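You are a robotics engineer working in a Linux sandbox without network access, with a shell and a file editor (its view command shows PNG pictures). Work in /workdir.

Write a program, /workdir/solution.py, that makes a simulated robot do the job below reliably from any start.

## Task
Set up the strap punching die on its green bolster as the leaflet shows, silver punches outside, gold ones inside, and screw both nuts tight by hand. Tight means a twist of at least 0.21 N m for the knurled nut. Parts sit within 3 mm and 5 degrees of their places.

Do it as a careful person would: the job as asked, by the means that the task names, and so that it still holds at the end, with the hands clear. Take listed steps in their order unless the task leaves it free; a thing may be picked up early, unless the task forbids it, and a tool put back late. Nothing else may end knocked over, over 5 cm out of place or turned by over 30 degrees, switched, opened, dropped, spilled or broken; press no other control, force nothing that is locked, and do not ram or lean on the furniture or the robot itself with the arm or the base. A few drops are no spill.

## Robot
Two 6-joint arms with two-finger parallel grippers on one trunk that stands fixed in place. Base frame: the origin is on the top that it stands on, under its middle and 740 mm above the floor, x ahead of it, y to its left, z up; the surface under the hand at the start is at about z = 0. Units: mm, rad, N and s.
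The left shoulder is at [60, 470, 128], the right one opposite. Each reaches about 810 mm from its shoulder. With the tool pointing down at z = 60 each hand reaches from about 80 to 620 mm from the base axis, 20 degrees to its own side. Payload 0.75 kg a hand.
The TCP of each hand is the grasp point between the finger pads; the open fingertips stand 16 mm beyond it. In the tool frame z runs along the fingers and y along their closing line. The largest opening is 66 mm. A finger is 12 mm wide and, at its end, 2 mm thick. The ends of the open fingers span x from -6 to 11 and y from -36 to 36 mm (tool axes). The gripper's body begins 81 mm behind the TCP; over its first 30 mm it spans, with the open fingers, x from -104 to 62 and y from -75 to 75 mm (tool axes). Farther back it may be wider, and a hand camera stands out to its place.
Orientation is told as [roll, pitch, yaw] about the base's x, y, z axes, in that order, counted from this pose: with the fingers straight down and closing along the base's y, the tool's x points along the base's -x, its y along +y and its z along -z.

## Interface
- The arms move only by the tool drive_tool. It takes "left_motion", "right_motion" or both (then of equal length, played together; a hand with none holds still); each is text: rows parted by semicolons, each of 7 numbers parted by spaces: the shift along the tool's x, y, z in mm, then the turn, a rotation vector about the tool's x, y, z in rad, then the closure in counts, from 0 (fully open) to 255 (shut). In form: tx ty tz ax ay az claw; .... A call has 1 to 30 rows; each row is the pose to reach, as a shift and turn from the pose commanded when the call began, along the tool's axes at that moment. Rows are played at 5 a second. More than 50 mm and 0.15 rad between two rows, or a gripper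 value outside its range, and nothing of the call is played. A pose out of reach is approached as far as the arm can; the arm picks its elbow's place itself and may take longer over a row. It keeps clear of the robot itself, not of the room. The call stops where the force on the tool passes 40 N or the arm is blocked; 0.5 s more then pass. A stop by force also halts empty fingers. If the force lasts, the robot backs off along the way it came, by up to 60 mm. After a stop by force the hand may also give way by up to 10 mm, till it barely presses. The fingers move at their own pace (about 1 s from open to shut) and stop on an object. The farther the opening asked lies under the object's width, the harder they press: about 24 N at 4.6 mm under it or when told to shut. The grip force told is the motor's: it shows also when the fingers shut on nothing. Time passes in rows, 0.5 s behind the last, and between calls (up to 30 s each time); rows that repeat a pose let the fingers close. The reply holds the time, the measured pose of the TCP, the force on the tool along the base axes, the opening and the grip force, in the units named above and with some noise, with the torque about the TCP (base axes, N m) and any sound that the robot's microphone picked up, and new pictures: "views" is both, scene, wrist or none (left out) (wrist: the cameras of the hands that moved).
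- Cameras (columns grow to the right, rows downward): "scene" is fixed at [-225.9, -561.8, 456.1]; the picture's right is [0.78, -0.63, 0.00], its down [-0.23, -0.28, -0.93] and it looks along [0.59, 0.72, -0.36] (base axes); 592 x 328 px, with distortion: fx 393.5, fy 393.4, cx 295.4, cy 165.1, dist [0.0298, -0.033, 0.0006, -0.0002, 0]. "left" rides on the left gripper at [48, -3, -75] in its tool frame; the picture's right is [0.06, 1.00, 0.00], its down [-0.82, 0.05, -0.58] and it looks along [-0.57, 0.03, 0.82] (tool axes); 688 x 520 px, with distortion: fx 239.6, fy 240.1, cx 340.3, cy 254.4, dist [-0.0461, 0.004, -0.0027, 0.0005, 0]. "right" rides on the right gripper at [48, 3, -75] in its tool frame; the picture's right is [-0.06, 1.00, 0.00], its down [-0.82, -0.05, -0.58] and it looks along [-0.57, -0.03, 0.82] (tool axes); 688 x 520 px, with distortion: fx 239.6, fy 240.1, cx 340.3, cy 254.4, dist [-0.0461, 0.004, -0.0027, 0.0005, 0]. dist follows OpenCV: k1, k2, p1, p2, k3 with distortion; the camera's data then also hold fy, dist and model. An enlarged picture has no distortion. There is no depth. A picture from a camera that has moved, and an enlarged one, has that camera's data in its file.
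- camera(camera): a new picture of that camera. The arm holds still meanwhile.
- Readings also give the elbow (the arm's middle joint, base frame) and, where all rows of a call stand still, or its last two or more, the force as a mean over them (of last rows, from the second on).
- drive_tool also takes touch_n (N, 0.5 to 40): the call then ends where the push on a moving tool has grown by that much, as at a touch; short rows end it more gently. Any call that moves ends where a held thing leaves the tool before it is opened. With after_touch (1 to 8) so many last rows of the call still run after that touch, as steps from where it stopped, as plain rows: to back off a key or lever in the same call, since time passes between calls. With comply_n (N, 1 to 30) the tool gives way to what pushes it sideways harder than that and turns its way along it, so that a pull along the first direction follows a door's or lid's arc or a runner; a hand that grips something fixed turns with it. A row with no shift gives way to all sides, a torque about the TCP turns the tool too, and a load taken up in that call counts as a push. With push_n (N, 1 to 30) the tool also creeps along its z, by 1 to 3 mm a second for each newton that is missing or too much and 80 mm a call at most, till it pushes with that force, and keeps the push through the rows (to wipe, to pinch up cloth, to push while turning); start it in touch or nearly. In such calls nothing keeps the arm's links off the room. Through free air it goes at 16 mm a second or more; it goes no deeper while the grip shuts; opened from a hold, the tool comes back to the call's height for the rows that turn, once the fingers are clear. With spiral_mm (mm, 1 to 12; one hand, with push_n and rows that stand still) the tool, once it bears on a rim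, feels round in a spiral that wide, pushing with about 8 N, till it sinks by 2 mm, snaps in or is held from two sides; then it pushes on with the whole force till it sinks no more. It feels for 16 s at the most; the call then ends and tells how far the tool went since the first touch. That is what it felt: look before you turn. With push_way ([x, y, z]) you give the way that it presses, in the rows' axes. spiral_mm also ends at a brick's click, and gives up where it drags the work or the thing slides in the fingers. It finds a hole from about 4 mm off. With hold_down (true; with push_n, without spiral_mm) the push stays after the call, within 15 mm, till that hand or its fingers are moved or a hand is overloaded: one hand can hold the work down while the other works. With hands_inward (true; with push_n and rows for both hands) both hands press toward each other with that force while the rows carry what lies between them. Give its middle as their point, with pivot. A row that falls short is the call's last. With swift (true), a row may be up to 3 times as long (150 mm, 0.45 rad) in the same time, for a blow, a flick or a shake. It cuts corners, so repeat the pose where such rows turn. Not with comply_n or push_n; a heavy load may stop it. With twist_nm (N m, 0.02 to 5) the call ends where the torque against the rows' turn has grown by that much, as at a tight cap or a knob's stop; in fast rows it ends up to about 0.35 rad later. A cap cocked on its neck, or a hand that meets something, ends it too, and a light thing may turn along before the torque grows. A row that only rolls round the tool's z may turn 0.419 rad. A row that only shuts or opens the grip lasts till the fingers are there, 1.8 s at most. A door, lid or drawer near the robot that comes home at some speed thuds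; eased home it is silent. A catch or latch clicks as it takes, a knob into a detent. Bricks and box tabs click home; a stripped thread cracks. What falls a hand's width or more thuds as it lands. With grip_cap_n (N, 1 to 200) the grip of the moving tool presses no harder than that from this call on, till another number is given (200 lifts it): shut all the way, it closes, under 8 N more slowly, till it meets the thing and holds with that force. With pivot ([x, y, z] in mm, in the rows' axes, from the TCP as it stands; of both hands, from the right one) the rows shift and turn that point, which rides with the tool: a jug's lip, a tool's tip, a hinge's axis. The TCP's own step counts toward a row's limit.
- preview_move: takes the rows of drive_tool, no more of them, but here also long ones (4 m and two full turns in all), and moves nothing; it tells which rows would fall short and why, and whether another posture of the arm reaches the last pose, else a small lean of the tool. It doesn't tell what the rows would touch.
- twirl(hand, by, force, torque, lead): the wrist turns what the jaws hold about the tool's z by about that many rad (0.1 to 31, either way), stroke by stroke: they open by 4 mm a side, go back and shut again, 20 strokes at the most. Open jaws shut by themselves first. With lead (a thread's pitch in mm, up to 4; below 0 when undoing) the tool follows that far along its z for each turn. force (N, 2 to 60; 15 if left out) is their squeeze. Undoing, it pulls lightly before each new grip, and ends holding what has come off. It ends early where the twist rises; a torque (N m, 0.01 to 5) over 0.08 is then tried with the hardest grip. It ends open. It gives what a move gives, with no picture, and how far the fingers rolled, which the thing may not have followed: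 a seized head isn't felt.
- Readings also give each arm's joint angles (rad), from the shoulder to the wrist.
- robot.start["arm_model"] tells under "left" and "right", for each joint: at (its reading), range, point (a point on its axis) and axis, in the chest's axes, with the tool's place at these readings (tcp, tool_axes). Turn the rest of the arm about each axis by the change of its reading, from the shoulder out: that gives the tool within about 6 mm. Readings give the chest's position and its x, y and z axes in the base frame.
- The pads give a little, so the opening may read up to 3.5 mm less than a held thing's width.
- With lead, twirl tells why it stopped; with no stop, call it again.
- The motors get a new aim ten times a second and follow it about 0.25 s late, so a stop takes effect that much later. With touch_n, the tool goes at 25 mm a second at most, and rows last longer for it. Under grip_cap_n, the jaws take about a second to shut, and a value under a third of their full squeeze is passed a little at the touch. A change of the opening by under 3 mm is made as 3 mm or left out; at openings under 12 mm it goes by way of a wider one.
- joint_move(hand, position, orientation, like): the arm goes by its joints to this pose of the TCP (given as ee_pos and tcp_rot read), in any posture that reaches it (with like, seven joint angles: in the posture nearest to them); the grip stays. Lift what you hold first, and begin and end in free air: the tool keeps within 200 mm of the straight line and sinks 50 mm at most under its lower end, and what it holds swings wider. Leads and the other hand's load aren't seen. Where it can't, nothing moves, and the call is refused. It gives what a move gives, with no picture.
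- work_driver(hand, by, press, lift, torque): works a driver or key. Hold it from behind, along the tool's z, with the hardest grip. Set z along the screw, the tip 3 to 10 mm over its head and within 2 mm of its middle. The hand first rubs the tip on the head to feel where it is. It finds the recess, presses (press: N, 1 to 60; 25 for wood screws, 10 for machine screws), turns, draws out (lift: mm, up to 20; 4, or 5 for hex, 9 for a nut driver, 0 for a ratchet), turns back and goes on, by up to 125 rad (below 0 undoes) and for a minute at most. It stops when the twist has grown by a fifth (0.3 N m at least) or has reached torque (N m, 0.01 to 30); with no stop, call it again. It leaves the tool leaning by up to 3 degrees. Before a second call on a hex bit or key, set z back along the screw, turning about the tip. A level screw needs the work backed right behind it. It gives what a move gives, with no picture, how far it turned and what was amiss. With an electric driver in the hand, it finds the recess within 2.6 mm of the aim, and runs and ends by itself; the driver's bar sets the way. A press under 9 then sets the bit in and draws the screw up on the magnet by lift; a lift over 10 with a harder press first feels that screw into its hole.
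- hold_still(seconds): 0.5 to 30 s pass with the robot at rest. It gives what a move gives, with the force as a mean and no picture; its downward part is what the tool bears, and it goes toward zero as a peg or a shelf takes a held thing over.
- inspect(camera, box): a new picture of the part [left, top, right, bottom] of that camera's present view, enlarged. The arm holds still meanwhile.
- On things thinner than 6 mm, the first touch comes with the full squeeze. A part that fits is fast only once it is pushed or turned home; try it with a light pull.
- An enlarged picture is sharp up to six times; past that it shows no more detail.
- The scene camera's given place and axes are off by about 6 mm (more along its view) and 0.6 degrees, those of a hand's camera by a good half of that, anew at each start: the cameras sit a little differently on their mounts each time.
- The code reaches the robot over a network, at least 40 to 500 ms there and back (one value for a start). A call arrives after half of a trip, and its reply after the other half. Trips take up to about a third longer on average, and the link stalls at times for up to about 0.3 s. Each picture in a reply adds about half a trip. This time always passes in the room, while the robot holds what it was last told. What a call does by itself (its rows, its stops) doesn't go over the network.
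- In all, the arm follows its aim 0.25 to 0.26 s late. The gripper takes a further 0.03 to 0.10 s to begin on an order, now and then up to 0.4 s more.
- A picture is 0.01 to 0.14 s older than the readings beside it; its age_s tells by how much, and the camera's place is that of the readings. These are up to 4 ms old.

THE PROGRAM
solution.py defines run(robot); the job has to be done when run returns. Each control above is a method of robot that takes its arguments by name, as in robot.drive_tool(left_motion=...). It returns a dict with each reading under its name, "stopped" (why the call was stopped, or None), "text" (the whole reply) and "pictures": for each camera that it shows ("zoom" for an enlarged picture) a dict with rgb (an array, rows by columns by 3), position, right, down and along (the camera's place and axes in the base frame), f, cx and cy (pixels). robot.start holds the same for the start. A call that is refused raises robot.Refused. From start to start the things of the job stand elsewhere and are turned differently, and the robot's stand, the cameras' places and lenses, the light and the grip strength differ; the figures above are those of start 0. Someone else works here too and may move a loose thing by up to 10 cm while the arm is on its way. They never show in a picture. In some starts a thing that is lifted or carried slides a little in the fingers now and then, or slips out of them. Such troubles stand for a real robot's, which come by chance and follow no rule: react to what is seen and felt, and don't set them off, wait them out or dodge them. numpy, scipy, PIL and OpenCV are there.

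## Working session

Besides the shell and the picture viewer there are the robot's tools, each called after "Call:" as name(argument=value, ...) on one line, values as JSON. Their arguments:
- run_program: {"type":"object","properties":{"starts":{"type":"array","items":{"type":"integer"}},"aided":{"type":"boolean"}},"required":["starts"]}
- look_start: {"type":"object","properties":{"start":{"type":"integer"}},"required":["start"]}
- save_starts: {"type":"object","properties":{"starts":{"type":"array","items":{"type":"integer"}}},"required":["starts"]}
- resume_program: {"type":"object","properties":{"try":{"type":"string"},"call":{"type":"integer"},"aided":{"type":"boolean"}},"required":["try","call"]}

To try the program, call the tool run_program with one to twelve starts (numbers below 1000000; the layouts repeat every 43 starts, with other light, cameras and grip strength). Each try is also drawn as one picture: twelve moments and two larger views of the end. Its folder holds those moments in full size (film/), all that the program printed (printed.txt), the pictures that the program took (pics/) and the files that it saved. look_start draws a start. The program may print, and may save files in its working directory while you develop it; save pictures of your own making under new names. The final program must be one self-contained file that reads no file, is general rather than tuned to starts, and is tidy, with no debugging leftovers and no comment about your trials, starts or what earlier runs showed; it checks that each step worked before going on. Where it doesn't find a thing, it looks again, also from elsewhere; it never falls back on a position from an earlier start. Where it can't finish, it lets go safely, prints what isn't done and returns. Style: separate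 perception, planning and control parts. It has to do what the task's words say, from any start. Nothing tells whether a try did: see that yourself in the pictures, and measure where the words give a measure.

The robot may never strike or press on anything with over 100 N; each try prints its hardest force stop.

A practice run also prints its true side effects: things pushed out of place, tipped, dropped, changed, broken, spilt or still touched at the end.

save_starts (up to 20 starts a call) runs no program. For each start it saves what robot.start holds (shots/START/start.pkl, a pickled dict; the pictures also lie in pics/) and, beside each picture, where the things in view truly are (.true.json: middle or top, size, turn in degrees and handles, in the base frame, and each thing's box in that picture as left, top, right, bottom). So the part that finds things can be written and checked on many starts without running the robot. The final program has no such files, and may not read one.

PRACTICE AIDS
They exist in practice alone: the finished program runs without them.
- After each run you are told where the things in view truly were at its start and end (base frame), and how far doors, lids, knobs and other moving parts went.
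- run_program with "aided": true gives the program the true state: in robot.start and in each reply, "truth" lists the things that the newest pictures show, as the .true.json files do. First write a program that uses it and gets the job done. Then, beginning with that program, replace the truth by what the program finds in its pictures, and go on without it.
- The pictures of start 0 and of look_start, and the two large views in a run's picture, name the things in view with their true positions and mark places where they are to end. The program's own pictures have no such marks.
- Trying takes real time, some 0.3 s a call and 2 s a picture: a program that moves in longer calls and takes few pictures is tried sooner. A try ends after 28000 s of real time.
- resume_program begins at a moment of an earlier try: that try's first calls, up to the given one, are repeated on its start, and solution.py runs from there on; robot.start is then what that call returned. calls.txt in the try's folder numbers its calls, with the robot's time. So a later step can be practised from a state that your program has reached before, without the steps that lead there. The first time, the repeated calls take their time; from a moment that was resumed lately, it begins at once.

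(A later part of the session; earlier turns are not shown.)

```bash
cd /workdir; d=$(ls -d runs/* | tail -1); ls $d; cut -c1-200 $d/printed.txt | head -110
```

```text
calls.txt
film
film.png
log.pkl
pics
printed.txt
solution.py
clock: 1.7
left_ee_pos: [322.5, 144.1, 260.7]
left_tcp_rot: [0.014, 0.009, -0.005]
left_force: [-3.4, 5.0, -3.4]
left_wrist_torque: [-0.24, -0.05, -0.06]
left_grip_width: 66.0
left_finger_force: 0.0
left_joint angles: [0.894, 0.23, 0.0, 1.159, -0.002, 1.768, 0.888]
left_elbow: [139.0, 371.0, 407.0]
right_ee_pos: [301.2, -398.5, 276.3]
right_tcp_rot: [-0.005, 0.016, -0.002]
right_force: [7.6, 2.6, 5.1]
right_wrist_torque: [-0.07, 0.28, -0.01]
right_grip_width: 66.0
right_finger_force: 0.1
right_joint angles: [0.288, -0.333, 0.0, 1.752, 0.0, 1.738, 0.29]
right_elbow: [20.1, -482.1, 430.9]
chest position: [-0.1, -0.0, 128.0]
chest axes: [[1.0, -0.0001, 0.0], [0.0001, 1.0, 0.0], [0.0, 0.0, 1.0]]
[300.1  61.3 162.9][-0.245  0.207  0.826] 3.8 [301.3, 61.3, 158.1] [-0.236, 0.203, 0.825] F [7.5, -11.7, 3.0] 66.0 0.0 [0.979, 0.225, 0.0, 1.543, 0.154, 1.1, 1.777] None
[296.7 148.6 198.1][ 0.031  0.208 -0.995] 7.4 [295.9, 148.9, 198.9] [0.028, 0.206, -0.981] F [-2.0, 5.1, -3.9] 66.0 0.0 [0.955, 0.278, 0.0, 1.314, -0.035, 1.758, -0.033] None
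[324.3  16.4 211.1][-0.197  0.232  0.083] 10.1 [322.0, 19.3, 216.2] [-0.201, 0.227, 0.07] F [-7.4, 10.0, -4.6] 66.0 0.0 [0.932, 0.581, 0.0, 0.785, 0.3, 1.716, 1.077] None
[263.   90.3 162. ][-0.213  0.135  0.294] 11.7 [264.6, 84.8, 156.7] [-0.206, 0.138, 0.296] F [8.0, -10.4, 2.0] 66.0 0.2 [0.997, 0.171, 0.0, 1.613, 0.202, 1.203, 1.248] None
[297.7  82.9 229.8][0.044 0.143 0.301] 13.1 [293.2, 86.4, 233.7] [0.028, 0.141, 0.295] F [-7.4, 11.6, -6.6] 66.0 0.0 [0.969, 0.377, 0.0, 1.038, 0.131, 1.794, 1.285] None
[305.7  83.9 169.5][-0.034  0.063 -0.38 ] 14.9 [308.3, 82.0, 172.5] [-0.031, 0.066, -0.372] F [3.4, -5.3, 4.4] 66.0 0.1 [0.974, 0.386, 0.0, 1.223, 0.063, 1.569, 0.602] None
[283.4 179.  225.4][-0.143  0.086 -0.356] 16.6 [285.3, 177.5, 220.1] [-0.136, 0.082, -0.362] F [8.2, -9.4, 2.0] 66.0 0.1 [0.829, 0.037, 0.0, 1.564, 0.159, 1.555, 0.469] None
[295.4  74.2 187.4][ 0.017 -0.086  0.246] 18.5 [291.3, 79.2, 190.3] [0.011, -0.082, 0.245] F [-5.5, 12.4, -5.6] 66.0 0.2 [1.072, 0.323, 0.0, 1.26, -0.082, 1.548, 1.318] None
[239.2 168.2 215.1][-0.178  0.238 -0.883] 21.1 [243.1, 163.0, 212.1] [-0.173, 0.248, -0.869] F [7.9, -11.9, 2.6] 66.0 0.1 [0.929, 0.145, 0.0, 1.471, 0.19, 1.759, 0.094] None
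[267.   38.6 191.5][-0.011 -0.085 -0.896] 22.8 [261.0, 43.7, 196.8] [-0.014, -0.082, -0.904] F [-5.8, 12.9, -4.9] 66.0 0.0 [1.133, 0.335, 0.0, 1.222, -0.005, 1.501, 0.227] None
[274.5  47.7 166.4][-0.076 -0.051  0.344] 25.4 [276.0, 43.7, 171.0] [-0.096, -0.058, 0.335] F [1.2, -2.7, 4.0] 66.0 0.1 [1.121, 0.349, 0.0, 1.29, -0.045, 1.401, 1.459] None
[251.9 189.  185.6][-0.218  0.115  0.854] 27.2 [253.1, 187.8, 180.4] [-0.204, 0.11, 0.857] F [6.0, -8.0, 3.0] 66.0 0.0 [0.935, -0.185, 0.0, 1.955, 0.066, 1.15, 1.782] None
[278.4 191.4 195. ][-0.122  0.11   0.99 ] 28.4 [275.7, 196.0, 194.8] [-0.124, 0.115, 0.989] F [-6.0, 6.8, -4.9] 66.0 0.1 [0.86, -0.126, 0.0, 1.836, 0.079, 1.281, 1.841] None
[334.4  97.4 213. ][-0.101  0.065  0.572] 30.2 [337.4, 97.6, 214.2] [-0.103, 0.068, 0.592] F [-8.9, 11.3, -6.5] 66.0 0.1 [0.897, 0.298, 0.0, 1.223, 0.077, 1.524, 1.492] None
[275.6 149.6 209.8][ 0.03  -0.143  0.458] 31.6 [277.8, 144.5, 206.4] [0.033, -0.14, 0.447] F [7.2, -10.8, 1.9] 66.0 0.1 [1.052, 0.122, 0.0, 1.496, -0.14, 1.546, 1.506] None
[332.  193.9 161. ][0.009 0.291 0.914] 33.4 [331.4, 197.6, 165.6] [0.009, 0.281, 0.913] F [7.3, -4.9, 2.3] 66.0 0.2 [0.642, 0.101, 0.0, 1.681, 0.288, 1.381, 1.494] None
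clock: 33.4
left_ee_pos: [331.4, 197.6, 165.6]
left_tcp_rot: [0.009, 0.281, 0.913]
left_force: [7.3, -4.9, 2.3]
left_wrist_torque: [0.14, 0.17, -0.11]
left_grip_width: 66.0
left_finger_force: 0.2
left_joint angles: [0.642, 0.101, 0.0, 1.681, 0.288, 1.381, 1.494]
left_elbow: [132.2, 415.9, 419.9]
right_ee_pos: [300.0, -399.7, 275.7]
right_tcp_rot: [-0.005, 0.014, -0.004]
right_force: [2.1, 0.7, 0.7]
right_wrist_torque: [-0.01, 0.03, -0.06]
right_grip_width: 66.0
right_finger_force: 0.0
right_joint angles: [0.286, -0.339, 0.0, 1.761, 0.0, 1.735, 0.29]
right_elbow: [18.0, -481.9, 431.0]
left joints allow a turn about the tool's z of: [4.538, -1.571]
chest position: [-0.1, -0.0, 128.0]
chest axes: [[1.0, 0.0, 0.0], [0.0, 1.0, 0.0], [0.0, 0.0, 1.0]]
 35.6 [296.9, 61.7, 160.4] [-0.004, 0.005, 0.009] F [-5.6, 10.8, -3.5] 66.0 0.0 [1.042, 0.405, 0.0, 1.234, 0.007, 1.503, 1.049] None
[1, 0, 0] 36.7 [297.9, 61.4, 161.0] [-0.003, 0.0, 0.004] F [-8.2, 12.7, -4.8] 66.0 0.1 [1.042, 0.405, 0.0, 1.23, 0.003, 1.503, 1.045] None
[1, 0, 0] 37.6 [298.1, 61.2, 161.1] [-0.003, 0.0, 0.004] F [-7.6, 12.2, -4.0] 66.0 0.1 [1.042, 0.405, 0.0, 1.23, 0.003, 1.503, 1.044] None
[1, 0, 0] 38.5 [298.9, 60.8, 160.6] [-0.003, 0.0, 0.002] F [-7.4, 12.4, -3.7] 66.0 0.0 [1.04, 0.408, 0.0, 1.227, 0.003, 1.503, 1.042] None
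[1, 0, 0] 39.4 [300.3, 60.5, 160.7] [-0.005, -0.002, 0.002] F [-8.5, 12.5, -5.6] 66.0 0.2 [1.038, 0.41, 0.0, 1.223, 0.003, 1.503, 1.04] None
[1, 0, 0] 40.3 [300.7, 60.5, 160.7] [-0.005, -0.002, 0.002] F [-6.7, 10.1, -3.0] 66.0 0.1 [1.038, 0.41, 0.0, 1.222, 0.003, 1.503, 1.04] None
[1, 0, 0] 41.2 [302.5, 61.0, 160.1] [-0.005, -0.002, 0.002] F [-8.4, 13.2, -4.3] 66.0 0.0 [1.035, 0.414, 0.0, 1.22, 0.003, 1.503, 1.037] None
[1, 0, 0] 42.1 [303.6, 60.5, 160.6] [-0.007, -0.002, 0.002] F [-7.5, 14.0, -4.8] 66.0 0.1 [1.033, 0.417, 0.0, 1.213, 0.003, 1.504, 1.035] None
[1, 0, 0] 43.1 [305.1, 60.9, 160.7] [-0.007, -0.002, 0.003] F [-7.3, 9.8, -3.3] 66.0 0.1 [1.03, 0.417, 0.0, 1.213, 0.002, 1.506, 1.031] None
[-1, 0, 0] 44.3 [305.3, 60.8, 160.8] [-0.007, -0.002, 0.003] F [-4.6, 8.7, -3.4] 66.0 0.0 [1.03, 0.417, 0.0, 1.211, 0.002, 1.506, 1.031] None
[-1, 0, 0] 45.2 [305.3, 60.8, 160.8] [-0.007, -0.002, 0.003] F [-4.0, 7.7, -2.7] 66.0 0.0 [1.03, 0.417, 0.0, 1.211, 0.002, 1.506, 1.031] None
[-1, 0, 0] 46.1 [305.3, 60.7, 160.9] [-0.007, -0.002, 0.003] F [-0.8, 0.8, -0.9] 66.0 0.1 [1.03, 0.417, 0.0, 1.211, 0.002, 1.506, 1.031] None
[-1, 0, 0] 47.0 [304.3, 60.2, 160.7] [-0.007, -0.002, 0.002] F [3.0, -2.7, 2.0] 66.0 0.1 [1.031, 0.417, 0.0, 1.211, 0.002, 1.506, 1.033] None
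[-1, 0, 0] 48.0 [303.5, 59.7, 160.7] [-0.007, -0.002, 0.002] F [3.7, -6.5, 3.5] 66.0 0.1 [1.035, 0.417, 0.0, 1.211, 0.002, 1.504, 1.035] None
[-1, 0, 0] 48.9 [302.1, 59.5, 160.0] [-0.005, -0.002, 0.002] F [5.4, -8.4, 3.9] 66.0 0.1 [1.037, 0.417, 0.0, 1.213, 0.002, 1.504, 1.037] None
[-1, 0, 0] 49.8 [302.0, 59.6, 159.8] [-0.005, -0.002, 0.002] F [4.5, -8.0, 3.1] 66.0 0.1 [1.037, 0.417, 0.0, 1.215, 0.002, 1.504, 1.037] None
[-1, 0, 0] 50.7 [300.5, 59.4, 158.4] [-0.002, 0.0, 0.002] F [5.0, -8.9, 3.5] 66.0 0.1 [1.04, 0.417, 0.0, 1.22, 0.002, 1.503, 1.04] None
[0, 1, 0] 51.9 [300.3, 59.8, 158.0] [-0.002, 0.002, 0.002] F [6.2, -11.6, 3.7] 66.0 0.0 [1.04, 0.417, 0.0, 1.222, 0.002, 1.503, 1.04] None
[0, 1, 0] 53.1 [299.6, 61.0, 155.9] [0.003, 0.004, 0.001] F [3.2, -5.5, 0.3] 66.0 0.1 [1.04, 0.417, 0.0, 1.229, 0.002, 1.501, 1.04] None
[0, 1, 0] 54.0 [299.6, 61.0, 156.0] [0.003, 0.004, 0.001] F [8.8, -12.4, 2.0] 66.0 0.0 [1.04, 0.417, 0.0, 1.23, 0.002, 1.501, 1.04] None
[0, 1, 0] 54.9 [298.8, 62.5, 153.6] [0.011, 0.007, 0.002] F [8.7, -16.0, 3.2] 66.0 0.0 [1.04, 0.417, 0.0, 1.237, 0.002, 1.501, 1.04] None
[0, 1, 0] 55.8 [299.3, 62.8, 153.7] [0.011, 0.007, 0.002] F [8.0, -15.7, 3.7] 66.0 0.1 [1.038, 0.415, 0.0, 1.237, 0.002, 1.499, 1.038] None
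[0, 1, 0] 56.7 [298.9, 63.7, 152.7] [0.012, 0.009, 0.0] F [8.7, -16.6, 2.5] 66.0 0.1 [1.038, 0.414, 0.0, 1.244, 0.002, 1.497, 1.038] None
[0, 1, 0] 57.6 [298.4, 64.7, 152.2] [0.012, 0.009, 0.0] F [10.0, -16.0, 2.1] 66.0 0.0 [1.038, 0.41, 0.0, 1.253, 0.002, 1.492, 1.038] None
[0, 1, 0] 58.5 [297.9, 65.7, 152.8] [0.011, 0.007, 0.0] F [9.4, -15.3, 3.1] 66.0 0.0 [1.038, 0.405, 0.0, 1.258, 0.002, 1.492, 1.038] None
[0, -1, 0] 59.8 [297.9, 65.7, 152.9] [0.011, 0.007, 0.0] F [6.9, -13.2, 2.6] 66.0 0.1 [1.038, 0.405, 0.0, 1.258, 0.002, 1.491, 1.038] None
[0, -1, 0] 60.7 [297.9, 65.7, 153.1] [0.011, 0.007, 0.002] F [2.2, -5.8, -0.4] 66.0 0.0 [1.038, 0.405, 0.0, 1.258, 0.002, 1.491, 1.038] None
[0, -1, 0] 61.6 [297.9, 65.7, 153.3] [0.009, 0.007, 0.002] F [-2.1, 4.0, -6.2] 66.0 0.1 [1.038, 0.403, 0.0, 1.258, 0.002, 1.491, 1.038] None
[0, -1, 0] 62.5 [298.0, 65.7, 154.0] [0.009, 0.007, 0.002] F [-3.2, 6.2, -6.2] 66.0 0.0 [1.038, 0.403, 0.0, 1.257, 0.002, 1.492, 1.038] None
[0, -1, 0] 63.5 [298.9, 64.6, 156.4] [0.003, 0.003, 0.001] F [-4.5, 8.5, -5.3] 66.0 0.0 [1.038, 0.403, 0.0, 1.248, 0.002, 1.494, 1.038] None
[0, -1, 0] 64.4 [299.0, 64.1, 157.7] [0.002, 0.003, 0.0] F [-5.0, 9.8, -5.8] 66.0 0.0 [1.038, 0.403, 0.0, 1.244, 0.002, 1.497, 1.038] None
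[0, -1, 0] 65.3 [299.2, 63.0, 159.0] [-0.002, 0.0, 0.0] F [-6.1, 11.0, -5.6] 66.0 0.1 [1.038, 0.403, 0.0, 1.239, 0.002, 1.497, 1.038] None
[0, -1, 0] 66.2 [299.0, 62.7, 159.7] [-0.003, 0.0, 0.0] F [-6.5, 11.2, -4.2] 66.0 0.2 [1.038, 0.403, 0.0, 1.237, 0.002, 1.499, 1.038] None
[0, 0, 1] 67.5 [299.7, 62.0, 162.0] [-0.003, -0.002, 0.0] F [-5.6, 10.8, -3.8] 66.0 0.1 [1.04, 0.405, 0.0, 1.227, 0.002, 1.504, 1.038] None
[0, 0, 1] 68.4 [299.6, 62.0, 162.0] [-0.003, -0.002, 0.0] F [-5.7, 11.1, -4.2] 66.0 0.0 [1.04, 0.405, 0.0, 1.227, 0.002, 1.506, 1.038] None
[0, 0, 1] 69.3 [299.5, 62.3, 162.3] [-0.002, 0.0, 0.0] F [-6.4, 11.0, -5.1] 66.0 0.1 [1.04, 0.407, 0.0, 1.225, 0.002, 1.51, 1.038] None
[0, 0, 1] 70.3 [299.2, 62.4, 162.9] [-0.002, 0.0, 0.0] F [-6.5, 11.3, -5.8] 66.0 0.1 [1.04, 0.407, 0.0, 1.223, 0.002, 1.511, 1.038] None
[0, 0, 1] 71.2 [299.2, 62.4, 163.0] [0.0, 0.002, 0.0] F [-6.2, 9.7, -4.8] 66.0 0.0 [1.04, 0.407, 0.0, 1.222, 0.002, 1.513, 1.038] None
[0, 0, 1] 72.1 [299.3, 61.9, 165.2] [-0.002, 0.0, 0.0] F [-6.5, 12.2, -5.3] 66.0 0.0 [1.04, 0.407, 0.0, 1.215, 0.002, 1.518, 1.038] None
[0, 0, 1] 73.0 [299.2, 62.1, 165.9] [-0.002, 0.0, 0.0] F [-5.3, 11.3, -5.3] 66.0 0.0 [1.04, 0.407, 0.0, 1.213, 0.002, 1.522, 1.038] None
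[0, 0, 1] 73.9 [299.1, 62.2, 166.1] [0.0, 0.002, 0.0] F [-5.1, 10.0, -5.4] 66.0 0.1 [1.04, 0.407, 0.0, 1.211, 0.002, 1.524, 1.038] None
[0, 0, -1] 75.2 [299.1, 62.1, 166.3] [0.0, 0.002, 0.0] F [-5.1, 9.0, -5.0] 66.0 0.0 [1.04, 0.407, 0.0, 1.211, 0.002, 1.525, 1.038] None
[0, 0, -1] 76.1 [299.1, 62.0, 166.3] [0.0, 0.0, 0.0] F [-2.6, 3.6, -1.0] 66.0 0.0 [1.04, 0.407, 0.0, 1.21, 0.002, 1.525, 1.038] None
[0, 0, -1] 77.0 [299.7, 61.4, 166.2] [-0.003, 0.0, 0.0] F [-0.3, 1.2, 1.8] 66.0 0.0 [1.04, 0.407, 0.0, 1.21, 0.002, 1.522, 1.04] None
[0, 0, -1] 77.9 [299.9, 61.0, 166.2] [-0.005, -0.002, 0.0] F [-1.1, 2.3, 1.2] 66.0 0.0 [1.04, 0.407, 0.0, 1.21, 0.002, 1.52, 1.04] None
[0, 0, -1] 78.8 [299.9, 60.9, 166.1] [-0.005, -0.002, 0.0] F [-0.5, 2.5, 0.6] 66.0 0.1 [1.04, 0.407, 0.0, 1.21, 0.002, 1.52, 1.04] None
[0, 0, -1] 79.7 [300.1, 59.7, 166.0] [-0.01, -0.005, 0.0] F [2.1, -3.7, 5.9] 66.0 0.2 [1.04, 0.407, 0.0, 1.211, 0.002, 1.511, 1.04] None
[0, 0, -1] 80.7 [300.2, 59.7, 165.2] [-0.01, -0.005, 0.0] F [2.5, -4.9, 5.4] 66.0 0.0 [1.04, 0.408, 0.0, 1.213, 0.002, 1.511, 1.04] None
[0, 0, -1] 81.6 [299.9, 59.6, 164.6] [-0.009, -0.004, 0.0] F [1.1, -1.8, 3.6] 66.0 0.1 [1.04, 0.408, 0.0, 1.215, 0.002, 1.51, 1.04] None
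 83.6 [302.7, 398.4, 276.2] [0.002, 0.009, 0.003] F [8.3, -2.9, 4.5] 66.0 0.0 [0.286, -0.333, 0.0, 1.754, 0.0, 1.73, 0.288] None
[246.4  -3.3 222.3][0.197 0.04  0.065] 86.8 [245.8, -5.8, 220.1] [0.176, 0.035, 0.071] F [-6.0, -11.5, -5.9] 66.0 0.1 [1.145, 0.41, 0.0, 1.037, 0.115, 1.555, 1.082] None
[318.2  -9.2 178.6][0.112 0.021 1.462] 89.6 [317.4, -6.2, 178.8] [0.119, 0.016, 1.457] F [-10.4, -17.0, -7.1] 66.0 0.0 [1.026, 0.777, 0.0, 0.534, 0.106, 1.894, -0.4] None
[234.5 -32.2 203. ][-0.041  0.16  -0.368] 93.0 [237.7, -32.2, 193.0] [-0.054, 0.157, -0.368] F [9.5, 17.1, 3.5] 66.0 0.0 [1.121, 0.456, 0.0, 1.052, 0.154, 1.7, 1.497] None
[313.4 -58.5 225. ][-0.03   0.221 -0.267] 94.4 [312.1, -61.7, 233.5] [-0.011, 0.216, -0.269] F [-9.6, -13.7, -7.2] 66.0 0.1 [0.935, 0.538, 0.0, 0.787, 0.209, 1.901, 1.262] None
[267.9 -68.4 227.6][ 0.119 -0.071  0.083] 96.1 [267.5, -64.9, 221.1] [0.1, -0.052, 0.089] F [7.2, 12.7, 4.4] 66.0 0.1 [1.093, 0.255, 0.0, 1.262, 0.01, 1.513, 1.002] None
```

```bash
cd /workdir; cat > dev/mont.py <<'E'
import sys,cv2,numpy as np
def mont(ims,cols,out='/tmp/m.png',w=None):
    ims=[cv2.imread(i) if isinstance(i,str) else i for i in ims]
    H=max(i.shape[0] for i in ims);W=max(i.shape[1] for i in ims)
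    def pad(i):
        o=np.zeros((H,W,3),np.uint8);o[:i.shape[0],:i.shape[1]]=i
        return o if w is None else cv2.resize(o,(w,int(H*w/W)),interpolation=cv2.INTER_AREA)
    ims=[pad(i) for i in ims]
    while len(ims)%cols: ims.append(ims[0]*0)
    cv2.imwrite(out,np.vstack([np.hstack(ims[i:i+cols]) for i in range(0,len(ims),cols)]))
if __name__=='__main__':
    mont(sys.argv[3:],int(sys.argv[1]),w=int(sys.argv[2]) or None)
E
ls runs/004_start0/pics/*.png | wc -l; python3 dev/mont.py 2 0 runs/004_start0/pics/00{2,7,8}_left.png runs/004_start0/pics/017_left.png || ls runs/004_start0/pics
```

```text
49
000_left.json
000_left.png
000_right.json
000_right.png
000_scene.json
000_scene.png
002_left.json
002_left.png
003_left.json
003_left.png
005_left.json
005_left.png
006_left.json
006_left.png
007_left.json
007_left.png
009_left.json
009_left.png
010_left.json
010_left.png
011_left.json
011_left.png
013_left.json
013_left.png
014_left.json
014_left.png
015_left.json
015_left.png
017_left.json
017_left.png
018_left.json
018_left.png
019_left.json
019_left.png
020_left.json
020_left.png
022_left.json
022_left.png
023_left.json
023_left.png
034_left.json
034_left.png
044_left.json
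044_left.png
055_left.json
055_left.png
065_left.json
065_left.png
075_left.json
075_left.png
086_left.json
086_left.png
088_right.json
088_right.png
090_right.json
090_right.png
091_right.json
091_right.png
093_right.json
093_right.png
094_right.json
094_right.png
095_right.json
095_right.png
096_right.json
096_right.png
098_right.json
098_right.png
099_right.json
099_right.png
100_right.json
100_right.png
102_right.json
102_right.png
103_right.json
103_right.png
104_right.json
104_right.png
106_right.json
106_right.png
107_right.json
107_right.png
108_right.json
108_right.png
110_right.json
110_right.png
120_right.json
120_right.png
130_right.json
130_right.png
140_right.json
140_right.png
150_right.json
150_right.png
160_right.json
160_right.png
170_right.json
170_right.png[ WARN:0@0.037] global loadsave.cpp:275 findDecoder imread_('runs/004_start0/pics/008_left.png'): can't open/read file: check file path/integrity
Traceback (most recent call last):
  File "/workdir/dev/mont.py", line 12, in <module>
    mont(sys.argv[3:],int(sys.argv[1]),w=int(sys.argv[2]) or None)
    ~~~~^^^^^^^^^^^^^^^^^^^^^^^^^^^^^^^^^^^^^^^^^^^^^^^^^^^^^^^^^^
  File "/workdir/dev/mont.py", line 4, in mont
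    H=max(i.shape[0] for i in ims);W=max(i.shape[1] for i in ims)
  File "/workdir/dev/mont.py", line 4, in <genexpr>
    H=max(i.shape[0] for i in ims);W=max(i.shape[1] for i in ims)
          ^^^^^^^
AttributeError: 'NoneType' object has no attribute 'shape'
```

View /tmp/m.png

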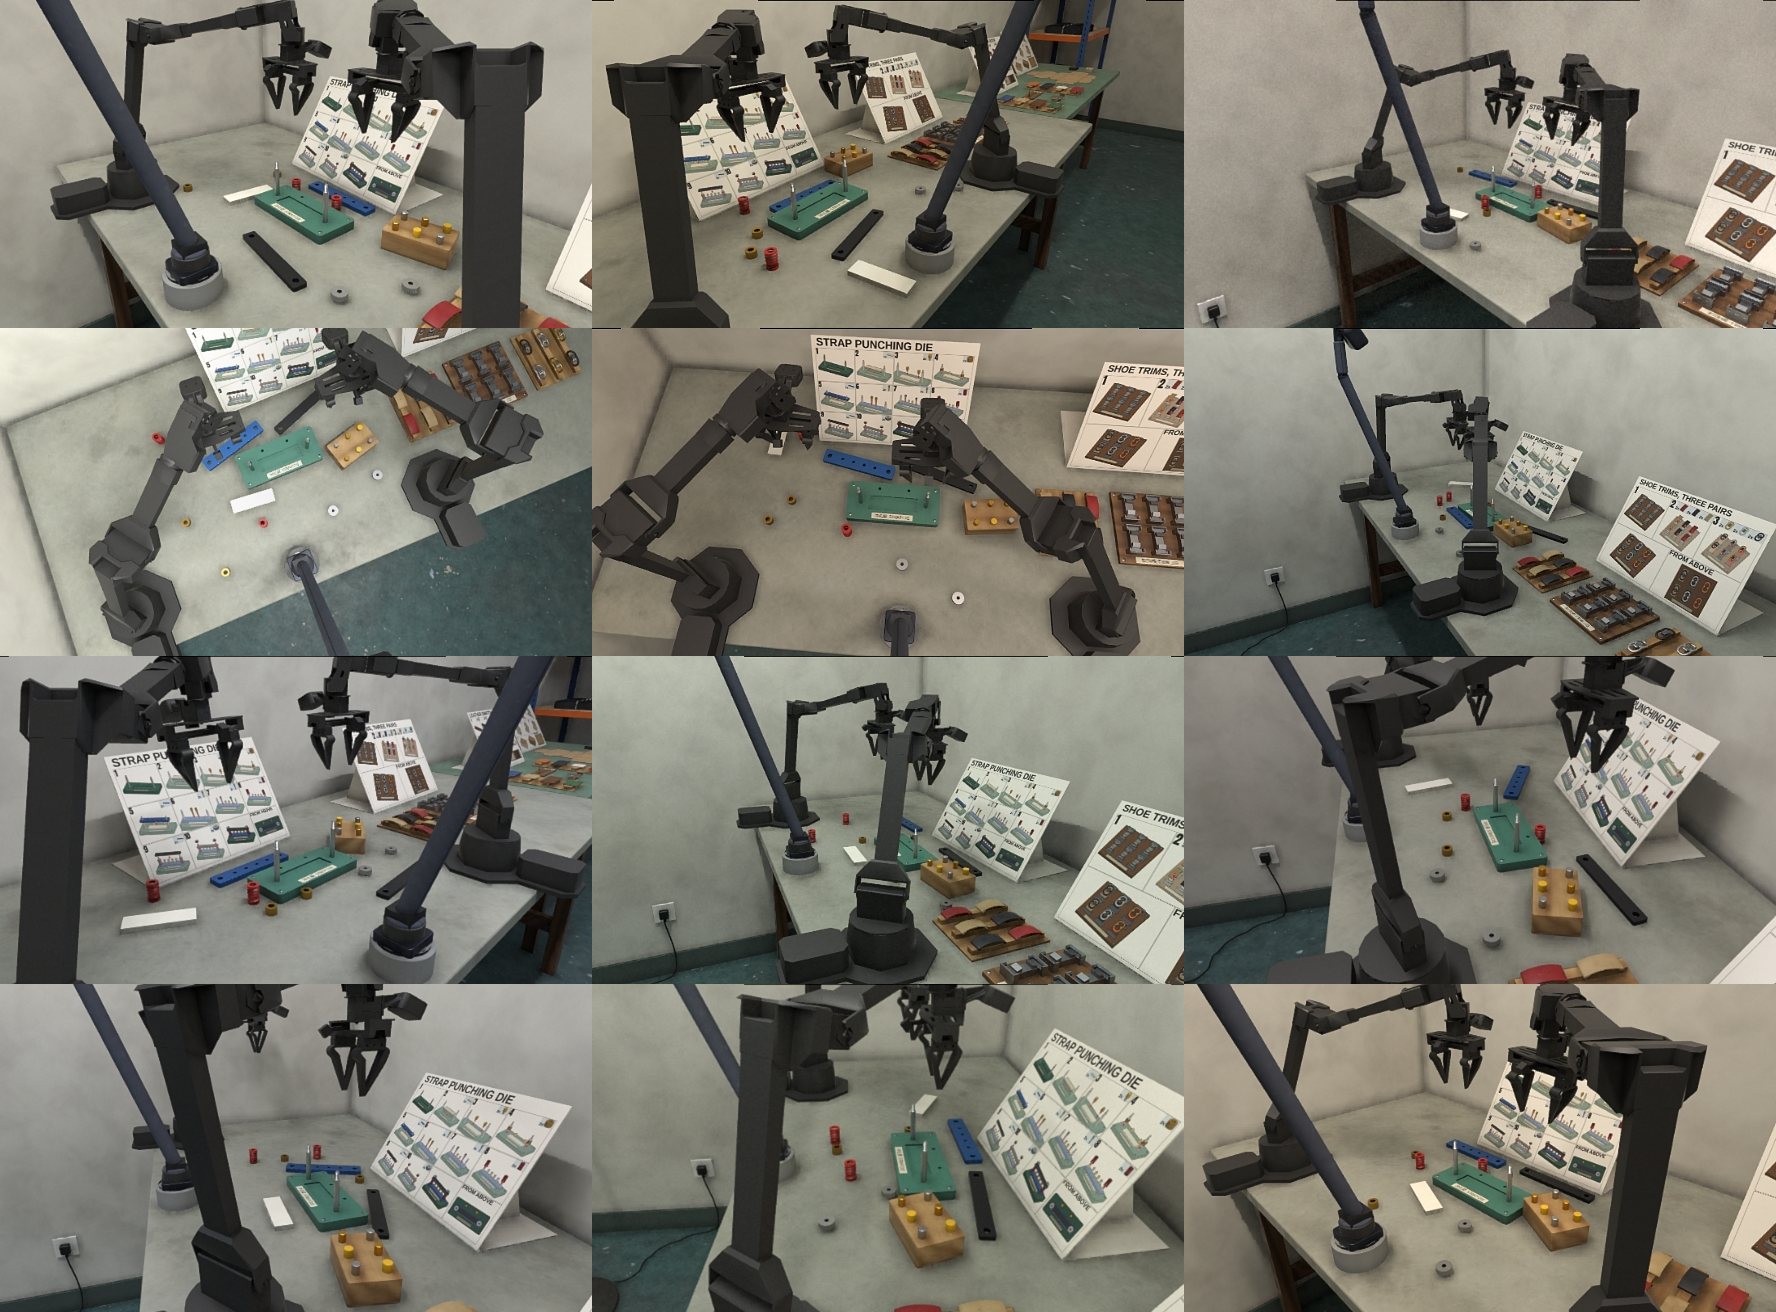

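```bash
cd /workdir; python3 dev/mont.py 2 0 runs/004_start0/pics/00{2,7}_left.png runs/004_start0/pics/017_left.png runs/004_start0/pics/023_left.png
```

```text
(no output)
```

View /tmp/m.png

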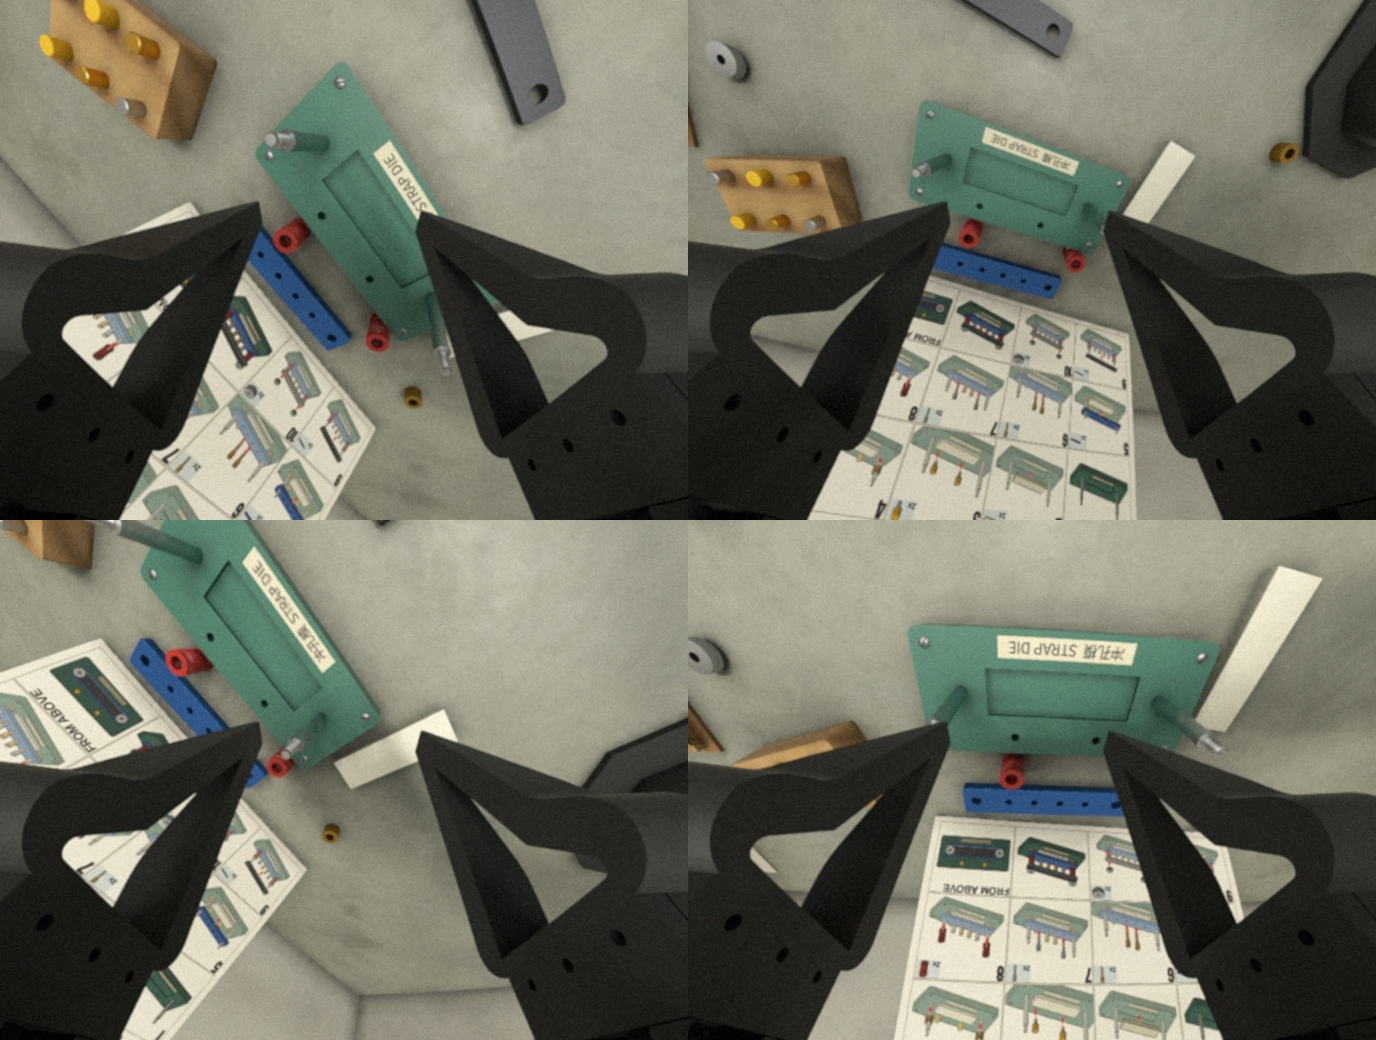

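```bash
cd /workdir; cat > dev/cal.py <<'E'
import numpy as np, cv2, pickle
from scipy.spatial.transform import Rotation as Ro
def T_(R,p):
    T=np.eye(4);T[:3,:3]=R;T[:3,3]=p;return T
def ex(v): return T_(Ro.from_rotvec(v[3:]).as_matrix(),v[:3])
def lg(T): return np.r_[T[:3,3],Ro.from_matrix(T[:3,:3]).as_rotvec()]
def ap(T,P): return P@T[:3,:3].T+T[:3,3]
inv=np.linalg.inv
def place(x,y,yaw,z=0): return ex(np.array([x,y,z,0,0,yaw]))
class V:
    def __init__(s,p):
        s.rgb=p['rgb'];s.f=np.array([p['f'],p.get('fy',p['f'])]);s.c=np.array([p['cx'],p['cy']]);s.d=np.array(p.get('dist',[0]*5))
        u,_,vt=np.linalg.svd(np.stack([p['right'],p['down'],p['along']],1))
        s.T=T_(u@vt,p['position']); s.im=s.rgb.astype(np.float32)
    def px(s,P):
        z=np.maximum(P[...,2],1e-3);x=P[...,0]/z;y=P[...,1]/z
        k1,k2,p1,p2,_=s.d;r2=np.minimum(x*x+y*y,5);q=1+k1*r2+k2*r2*r2
        return np.stack([x*q+2*p1*x*y+p2*(r2+2*x*x),y*q+p1*(r2+2*y*y)+2*p2*x*y],-1)*s.f+s.c
    def at(s,im,uv):
        sh=uv.shape[:-1];uv=uv.reshape(-1,sh[-1],2).astype(np.float32)
        o=cv2.remap(im,uv[...,0],uv[...,1],cv2.INTER_CUBIC if im.dtype!=np.uint8 else cv2.INTER_NEAREST)
        return o.reshape(sh+im.shape[2:])
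    def measure(s,Tco,P,Tg,N,pol,rng,occ=None):
        C=ap(Tco,P);uv=s.px(C)
        t=s.px(ap(Tco,P+Tg*.1))-uv;t/=np.linalg.norm(t,axis=1,keepdims=True)+1e-9
        n=np.stack([t[:,1],-t[:,0]],1);n*=np.sign(((s.px(ap(Tco,P+N*.1))-uv)*n).sum(1))[:,None]
        ss=np.arange(-rng-1.5,rng+1.51,.5)
        pr=sum(s.at(s.im,uv[:,None]+n[:,None]*ss[None,:,None]+t[:,None]*k) for k in (-1,0,1))/3
        g=(pr[:,4:]-pr[:,:-4]+pr[:,3:-1]-pr[:,1:-3])/3;ss=ss[2:-2]
        y=g.mean(-1);m=np.sqrt(y**2+3*((g-y[...,None])**2).sum(-1))
        m=np.where(y*pol[:,None]<0,0,m)
        pk=(m[:,1:-1]>=m[:,2:])&(m[:,1:-1]>=m[:,:-2])
        i=np.argmax(np.sqrt(m[:,1:-1])*pk*np.exp(-.5*(ss[1:-1]/rng)**2),1)+1;k=np.arange(len(P))
        a,b,c=m[k,i-1],m[k,i],m[k,i+1]
        off=ss[i]+.25*(a-c)/np.minimum(a-2*b+c,-1e-6)
        h,w=s.rgb.shape[:2]
        ok=(b>3)&pk[k,i-1]&(C[:,2]>10)&(uv[:,0]>4)&(uv[:,1]>4)&(uv[:,0]<w-5)&(uv[:,1]<h-5)
        if occ is not None: ok&=s.at(occ,uv[None])[0]==0
        return uv+n*off[:,None],n,ok,b
Z=np.array([0,0,1.])
def line(a,b,N,pol,n):
    a,b=np.array(a,float),np.array(b,float);P=a+(b-a)*np.linspace(0,1,n)[:,None]
    return P,np.tile((b-a)/np.linalg.norm(b-a),(n,1)),np.tile(N,(n,1)).astype(float),np.full(n,pol)
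def rect(cx,cy,w,l,z,pol,m=3,n=(14,30)):
    a,b=w/2,l/2
    return [line([cx+s*a,cy-b+m,z],[cx+s*a,cy+b-m,z],[s,0,0],pol,n[1]) for s in(1,-1)]+[line([cx-a+m,cy+s*b,z],[cx+a-m,cy+s*b,z],[0,s,0],pol,n[0]) for s in(1,-1)]
def circ(x,y,z,r,pol,n=14,a0=0,a1=2*np.pi):
    a=a0+(a1-a0)*(np.arange(n)+.5)/n;N=np.stack([np.cos(a),np.sin(a),0*a],1)
    return [(np.array([x,y,z])+r*N,np.cross(Z,N),N,np.full(n,pol))]
def sil(x,y,z0,z1,r,eye,pol=0,n=8):
    d=np.hypot(eye[0]-x,eye[1]-y);a=np.arctan2(eye[1]-y,eye[0]-x);b=np.arccos(min(r/d,.99));o=[]
    for s in(1,-1):
        N=np.array([np.cos(a+s*b),np.sin(a+s*b),0]);o.append(line([x,y,z0]+r*N,[x,y,z1]+r*N,N,pol,n))
    return o
def cat(L): return [np.concatenate(a) for a in zip(*L)]
def draw(v,Tco,P,k=2,ok=None,im=None,col=(0,0,255)):
    if im is None: im=cv2.resize(v.rgb[...,::-1],None,fx=k,fy=k,interpolation=cv2.INTER_CUBIC)
    for i,u in enumerate(v.px(ap(Tco,P))):
        if abs(u).max()<3000: cv2.circle(im,tuple(int(a) for a in ((u+.5)*k-.5)*16),14,col if ok is None or ok[i] else (255,0,255),-1,cv2.LINE_AA,4)
    return im
E
cat > dev/ba1.py <<'E'
import sys; sys.path.insert(0,'dev')
from cal import *
from scipy.optimize import least_squares
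log=pickle.load(open('runs/004_start0/log.pkl','rb'))
views=[]
for n,k,r in log:
    for c,p in r.get('pictures',{}).items():
        if c in('left','right'):
            v=V(p);v.hand=c;v.r=r;v.q=r.get(c+'_joint angles') or q[c];views.append(v)
    if 'left_joint angles' in r: q={c:r[c+'_joint angles'] for c in('left','right')}
occ={}
for h in('left','right'):
    m=np.sort(np.stack([v.rgb.max(-1) for v in views if v.hand==h]),0)[-3]
    occ[h]=cv2.dilate((m<85).astype(np.uint8),np.ones((9,9)))
    occ[h][:190]=0
def pol_(a,b): return None
G=dict(W=116,L=250,bx=0,H=18,pw=42,pl=132,hx=42,hy=40,hr=4.3,lx=-40,lw=20,ll=110,Y=85,pr=6,ph=88,sr=4,sh=108,scx=48,scy=114)
def bol(g,eye):
    H=g['H'];L=rect(g['bx'],0,g['W'],g['L'],H,0,10)+rect(0,0,g['pw'],g['pl'],H,1)+rect(g['lx'],0,g['lw'],g['ll'],H,-1,n=(5,24))
    for s in(1,-1): L+=circ(g['hx'],s*g['hy'],H,g['hr'],1)
    return L
for v in views:
    im=v.im;gr=((im[...,1]-im[...,0])/(im.sum(-1)+10)>.09)&(im[...,1]>im[...,2]);cl=np.where(gr,1.,-1).astype(np.float32);cl[occ[v.hand]>0]=0
    xs=np.arange(150,480,1.);ys=np.arange(-150,320,1.)
    Gd=np.stack(np.meshgrid(xs,ys,indexing='ij')+(np.full((len(xs),len(ys)),18.),),-1)
    top=v.at(cl,v.px(ap(inv(v.T),Gd)));best=(-1e9,)
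    for a in np.radians(np.arange(-10,11,1.5)):
        X,Y=np.meshgrid(np.arange(-80,81.),np.arange(-150,151.),indexing='ij');u=X*np.cos(a)+Y*np.sin(a);w=-X*np.sin(a)+Y*np.cos(a)
        t=np.where((abs(u)<58)&(abs(w)<125),1,np.where((abs(u)<70)&(abs(w)<137),-1,0)).astype(np.float32);t[(abs(u+40)<10)&(abs(w)<55)]=-3
        sc=cv2.matchTemplate(top,t,cv2.TM_CCORR);i,j=np.unravel_index(sc.argmax(),sc.shape)
        if sc.max()>best[0]: best=(sc.max(),xs[i+80],ys[j+150],a)
    v.Tco=inv(v.T)@place(*best[1:]);v.sc=best[0]
    print(v.hand,np.round(best,2))
pickle.dump((views,occ),open('/tmp/v1.pkl','wb'))
from mont import mont
mont([draw(v,v.Tco,cat(bol(G,None))[0],k=2) for v in (views[1],views[18])],2)
E
python3 dev/ba1.py | head -30
```

```text
right [3.529972e+04 3.120000e+02 7.900000e+01 3.000000e-02]
left [3.653788e+04 3.130000e+02 8.800000e+01 1.000000e-02]
left [2.935395e+04 3.140000e+02 8.800000e+01 3.000000e-02]
left [3.457216e+04 3.150000e+02 9.000000e+01 1.000000e-02]
left [2.904386e+04 3.120000e+02 9.000000e+01 1.000000e-02]
left [2.928439e+04 3.150000e+02 8.800000e+01 3.000000e-02]
left [3.50929e+04 3.13000e+02 9.00000e+01 1.00000e-02]
left [3.551719e+04 3.140000e+02 9.100000e+01 1.000000e-02]
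left [3.038011e+04 3.140000e+02 8.900000e+01 3.000000e-02]
left [3.526218e+04 3.150000e+02 8.900000e+01 1.000000e-02]
left [3.278031e+04 3.150000e+02 9.000000e+01 1.000000e-02]
left [3.403791e+04 3.130000e+02 9.100000e+01 3.000000e-02]
left [2.97452e+04 3.14000e+02 9.00000e+01 1.00000e-02]
left [3.382172e+04 3.170000e+02 9.000000e+01 1.000000e-02]
left [2.989796e+04 3.170000e+02 9.000000e+01 3.000000e-02]
left [3.244135e+04 3.130000e+02 8.700000e+01 1.000000e-02]
left [3.537855e+04 3.160000e+02 9.100000e+01 1.000000e-02]
left [2.127981e+04 3.180000e+02 8.800000e+01 1.000000e-02]
left [3.309875e+04 3.150000e+02 9.100000e+01 1.000000e-02]
left [3.371434e+04 3.140000e+02 9.000000e+01 3.000000e-02]
left [3.333064e+04 3.150000e+02 9.100000e+01 1.000000e-02]
left [3.271879e+04 3.150000e+02 9.100000e+01 1.000000e-02]
left [3.322614e+04 3.150000e+02 9.100000e+01 1.000000e-02]
left [3.349732e+04 3.140000e+02 9.000000e+01 3.000000e-02]
left [3.363136e+04 3.140000e+02 9.100000e+01 3.000000e-02]
right [3.198434e+04 3.190000e+02 8.400000e+01 3.000000e-02]
right [3.391222e+04 3.180000e+02 8.300000e+01 3.000000e-02]
right [2.897998e+04 3.170000e+02 8.700000e+01 3.000000e-02]
right [3.526659e+04 3.140000e+02 8.300000e+01 3.000000e-02]
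right [3.195108e+04 3.160000e+02 8.200000e+01 3.000000e-02]
```

```bash
cd /workdir; cat > dev/ba2.py <<'E'
import sys; sys.path.insert(0,'dev')
from cal import *
from mont import mont
views,occ=pickle.load(open('/tmp/v1.pkl','rb'))
G=dict(W=116,L=250,bx=0,H=18,pw=42,pl=132,hx=42,hy=40,hr=4.3,lx=-40,lw=20,ll=110)
def bol(g,eye):
    H=g['H'];L=rect(g['bx'],0,g['W'],g['L'],H,0,10)+rect(0,0,g['pw'],g['pl'],H,1)+rect(g['lx'],0,g['lw'],g['ll'],H,-1,n=(5,24))
    for s in(1,-1): L+=circ(g['hx'],s*g['hy'],H,g['hr'],1)
    return L
def ba(views,G,free,model,rngs,occ,prior=1e-3):
    for rng in rngs:
        n=len(free);S=np.eye(n)*1e-3;b=np.zeros(n);st=[];allr=[]
        for v in views:
            eye=inv(v.Tco)[:3,3];P,Tg,N,pol=cat(model(G,eye));uv,nn,ok,_=v.measure(v.Tco,P,Tg,N,pol,rng,occ[v.hand] if len(v.d) and v.d[0] else None)
            f=lambda T,P:((v.px(ap(T,P))-uv)*nn).sum(1)
            r=f(v.Tco,P);w=ok/(1+(r/(rng*.25))**2);allr.append(r[ok])
            J=np.stack([(f(v.Tco@ex(np.eye(6)[i]*1e-4),P)-r)/1e-4 for i in range(6)],1)
            K=np.stack([(f(v.Tco,cat(model({**G,k:G[k]+1e-3},eye))[0])-r)/1e-3 for k in free],1) if n else np.zeros((len(r),0))
            A=inv(J.T@(J*w[:,None])+np.diag([1,1,1,1e4,1e4,1e4])*prior);B=J.T@(K*w[:,None]);c=J.T@(w*r)
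            S+=K.T@(K*w[:,None])-B.T@A@B;b+=K.T@(w*r)-B.T@A@c;st.append((A,B,c));v.res=r;v.ok=ok
        d=-np.linalg.solve(S,b) if n else np.zeros(0)
        for k,x in zip(free,d): G[k]+=x
        for v,(A,B,c) in zip(views,st): v.Tco=v.Tco@ex(-A@(c+B@d))
    print(np.median(abs(np.concatenate(allr))),{k:round(float(x),2) for k,x in G.items()})
if __name__=='__main__':
    ba(views,G,[],bol,[6,6],occ,1)
    ba(views,G,[k for k in G if k not in('H',)],bol,[5],occ,10)
    G['pl']=132
    ba(views,G,[k for k in G if k not in('H','pl')],bol,[5,4,4,3,3,2,2,1.5,1.5,1.5],occ)
    pickle.dump((views,occ,G),open('/tmp/v2.pkl','wb'))
    mont([draw(v,v.Tco,cat(bol(G,None))[0],k=3,ok=v.ok&(abs(v.res)<.5))[100:1000,500:1500] for v in (views[2],views[18])],2)
E
python3 dev/ba2.py
```

```text
1.5393105416177886 {'W': 116.0, 'L': 250.0, 'bx': 0.0, 'H': 18.0, 'pw': 42.0, 'pl': 132.0, 'hx': 42.0, 'hy': 40.0, 'hr': 4.3, 'lx': -40.0, 'lw': 20.0, 'll': 110.0}
1.2903258457750402 {'W': 116.23, 'L': 252.03, 'bx': 1.73, 'H': 18.0, 'pw': 42.13, 'pl': 132.4, 'hx': 41.74, 'hy': 40.34, 'hr': 3.57, 'lx': -38.62, 'lw': 17.33, 'll': 110.91}
0.12279223779663744 {'W': 114.73, 'L': 251.33, 'bx': 2.97, 'H': 18.0, 'pw': 41.66, 'pl': 132.0, 'hx': 42.12, 'hy': 40.24, 'hr': 3.63, 'lx': -37.24, 'lw': 16.48, 'll': 111.12}
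```

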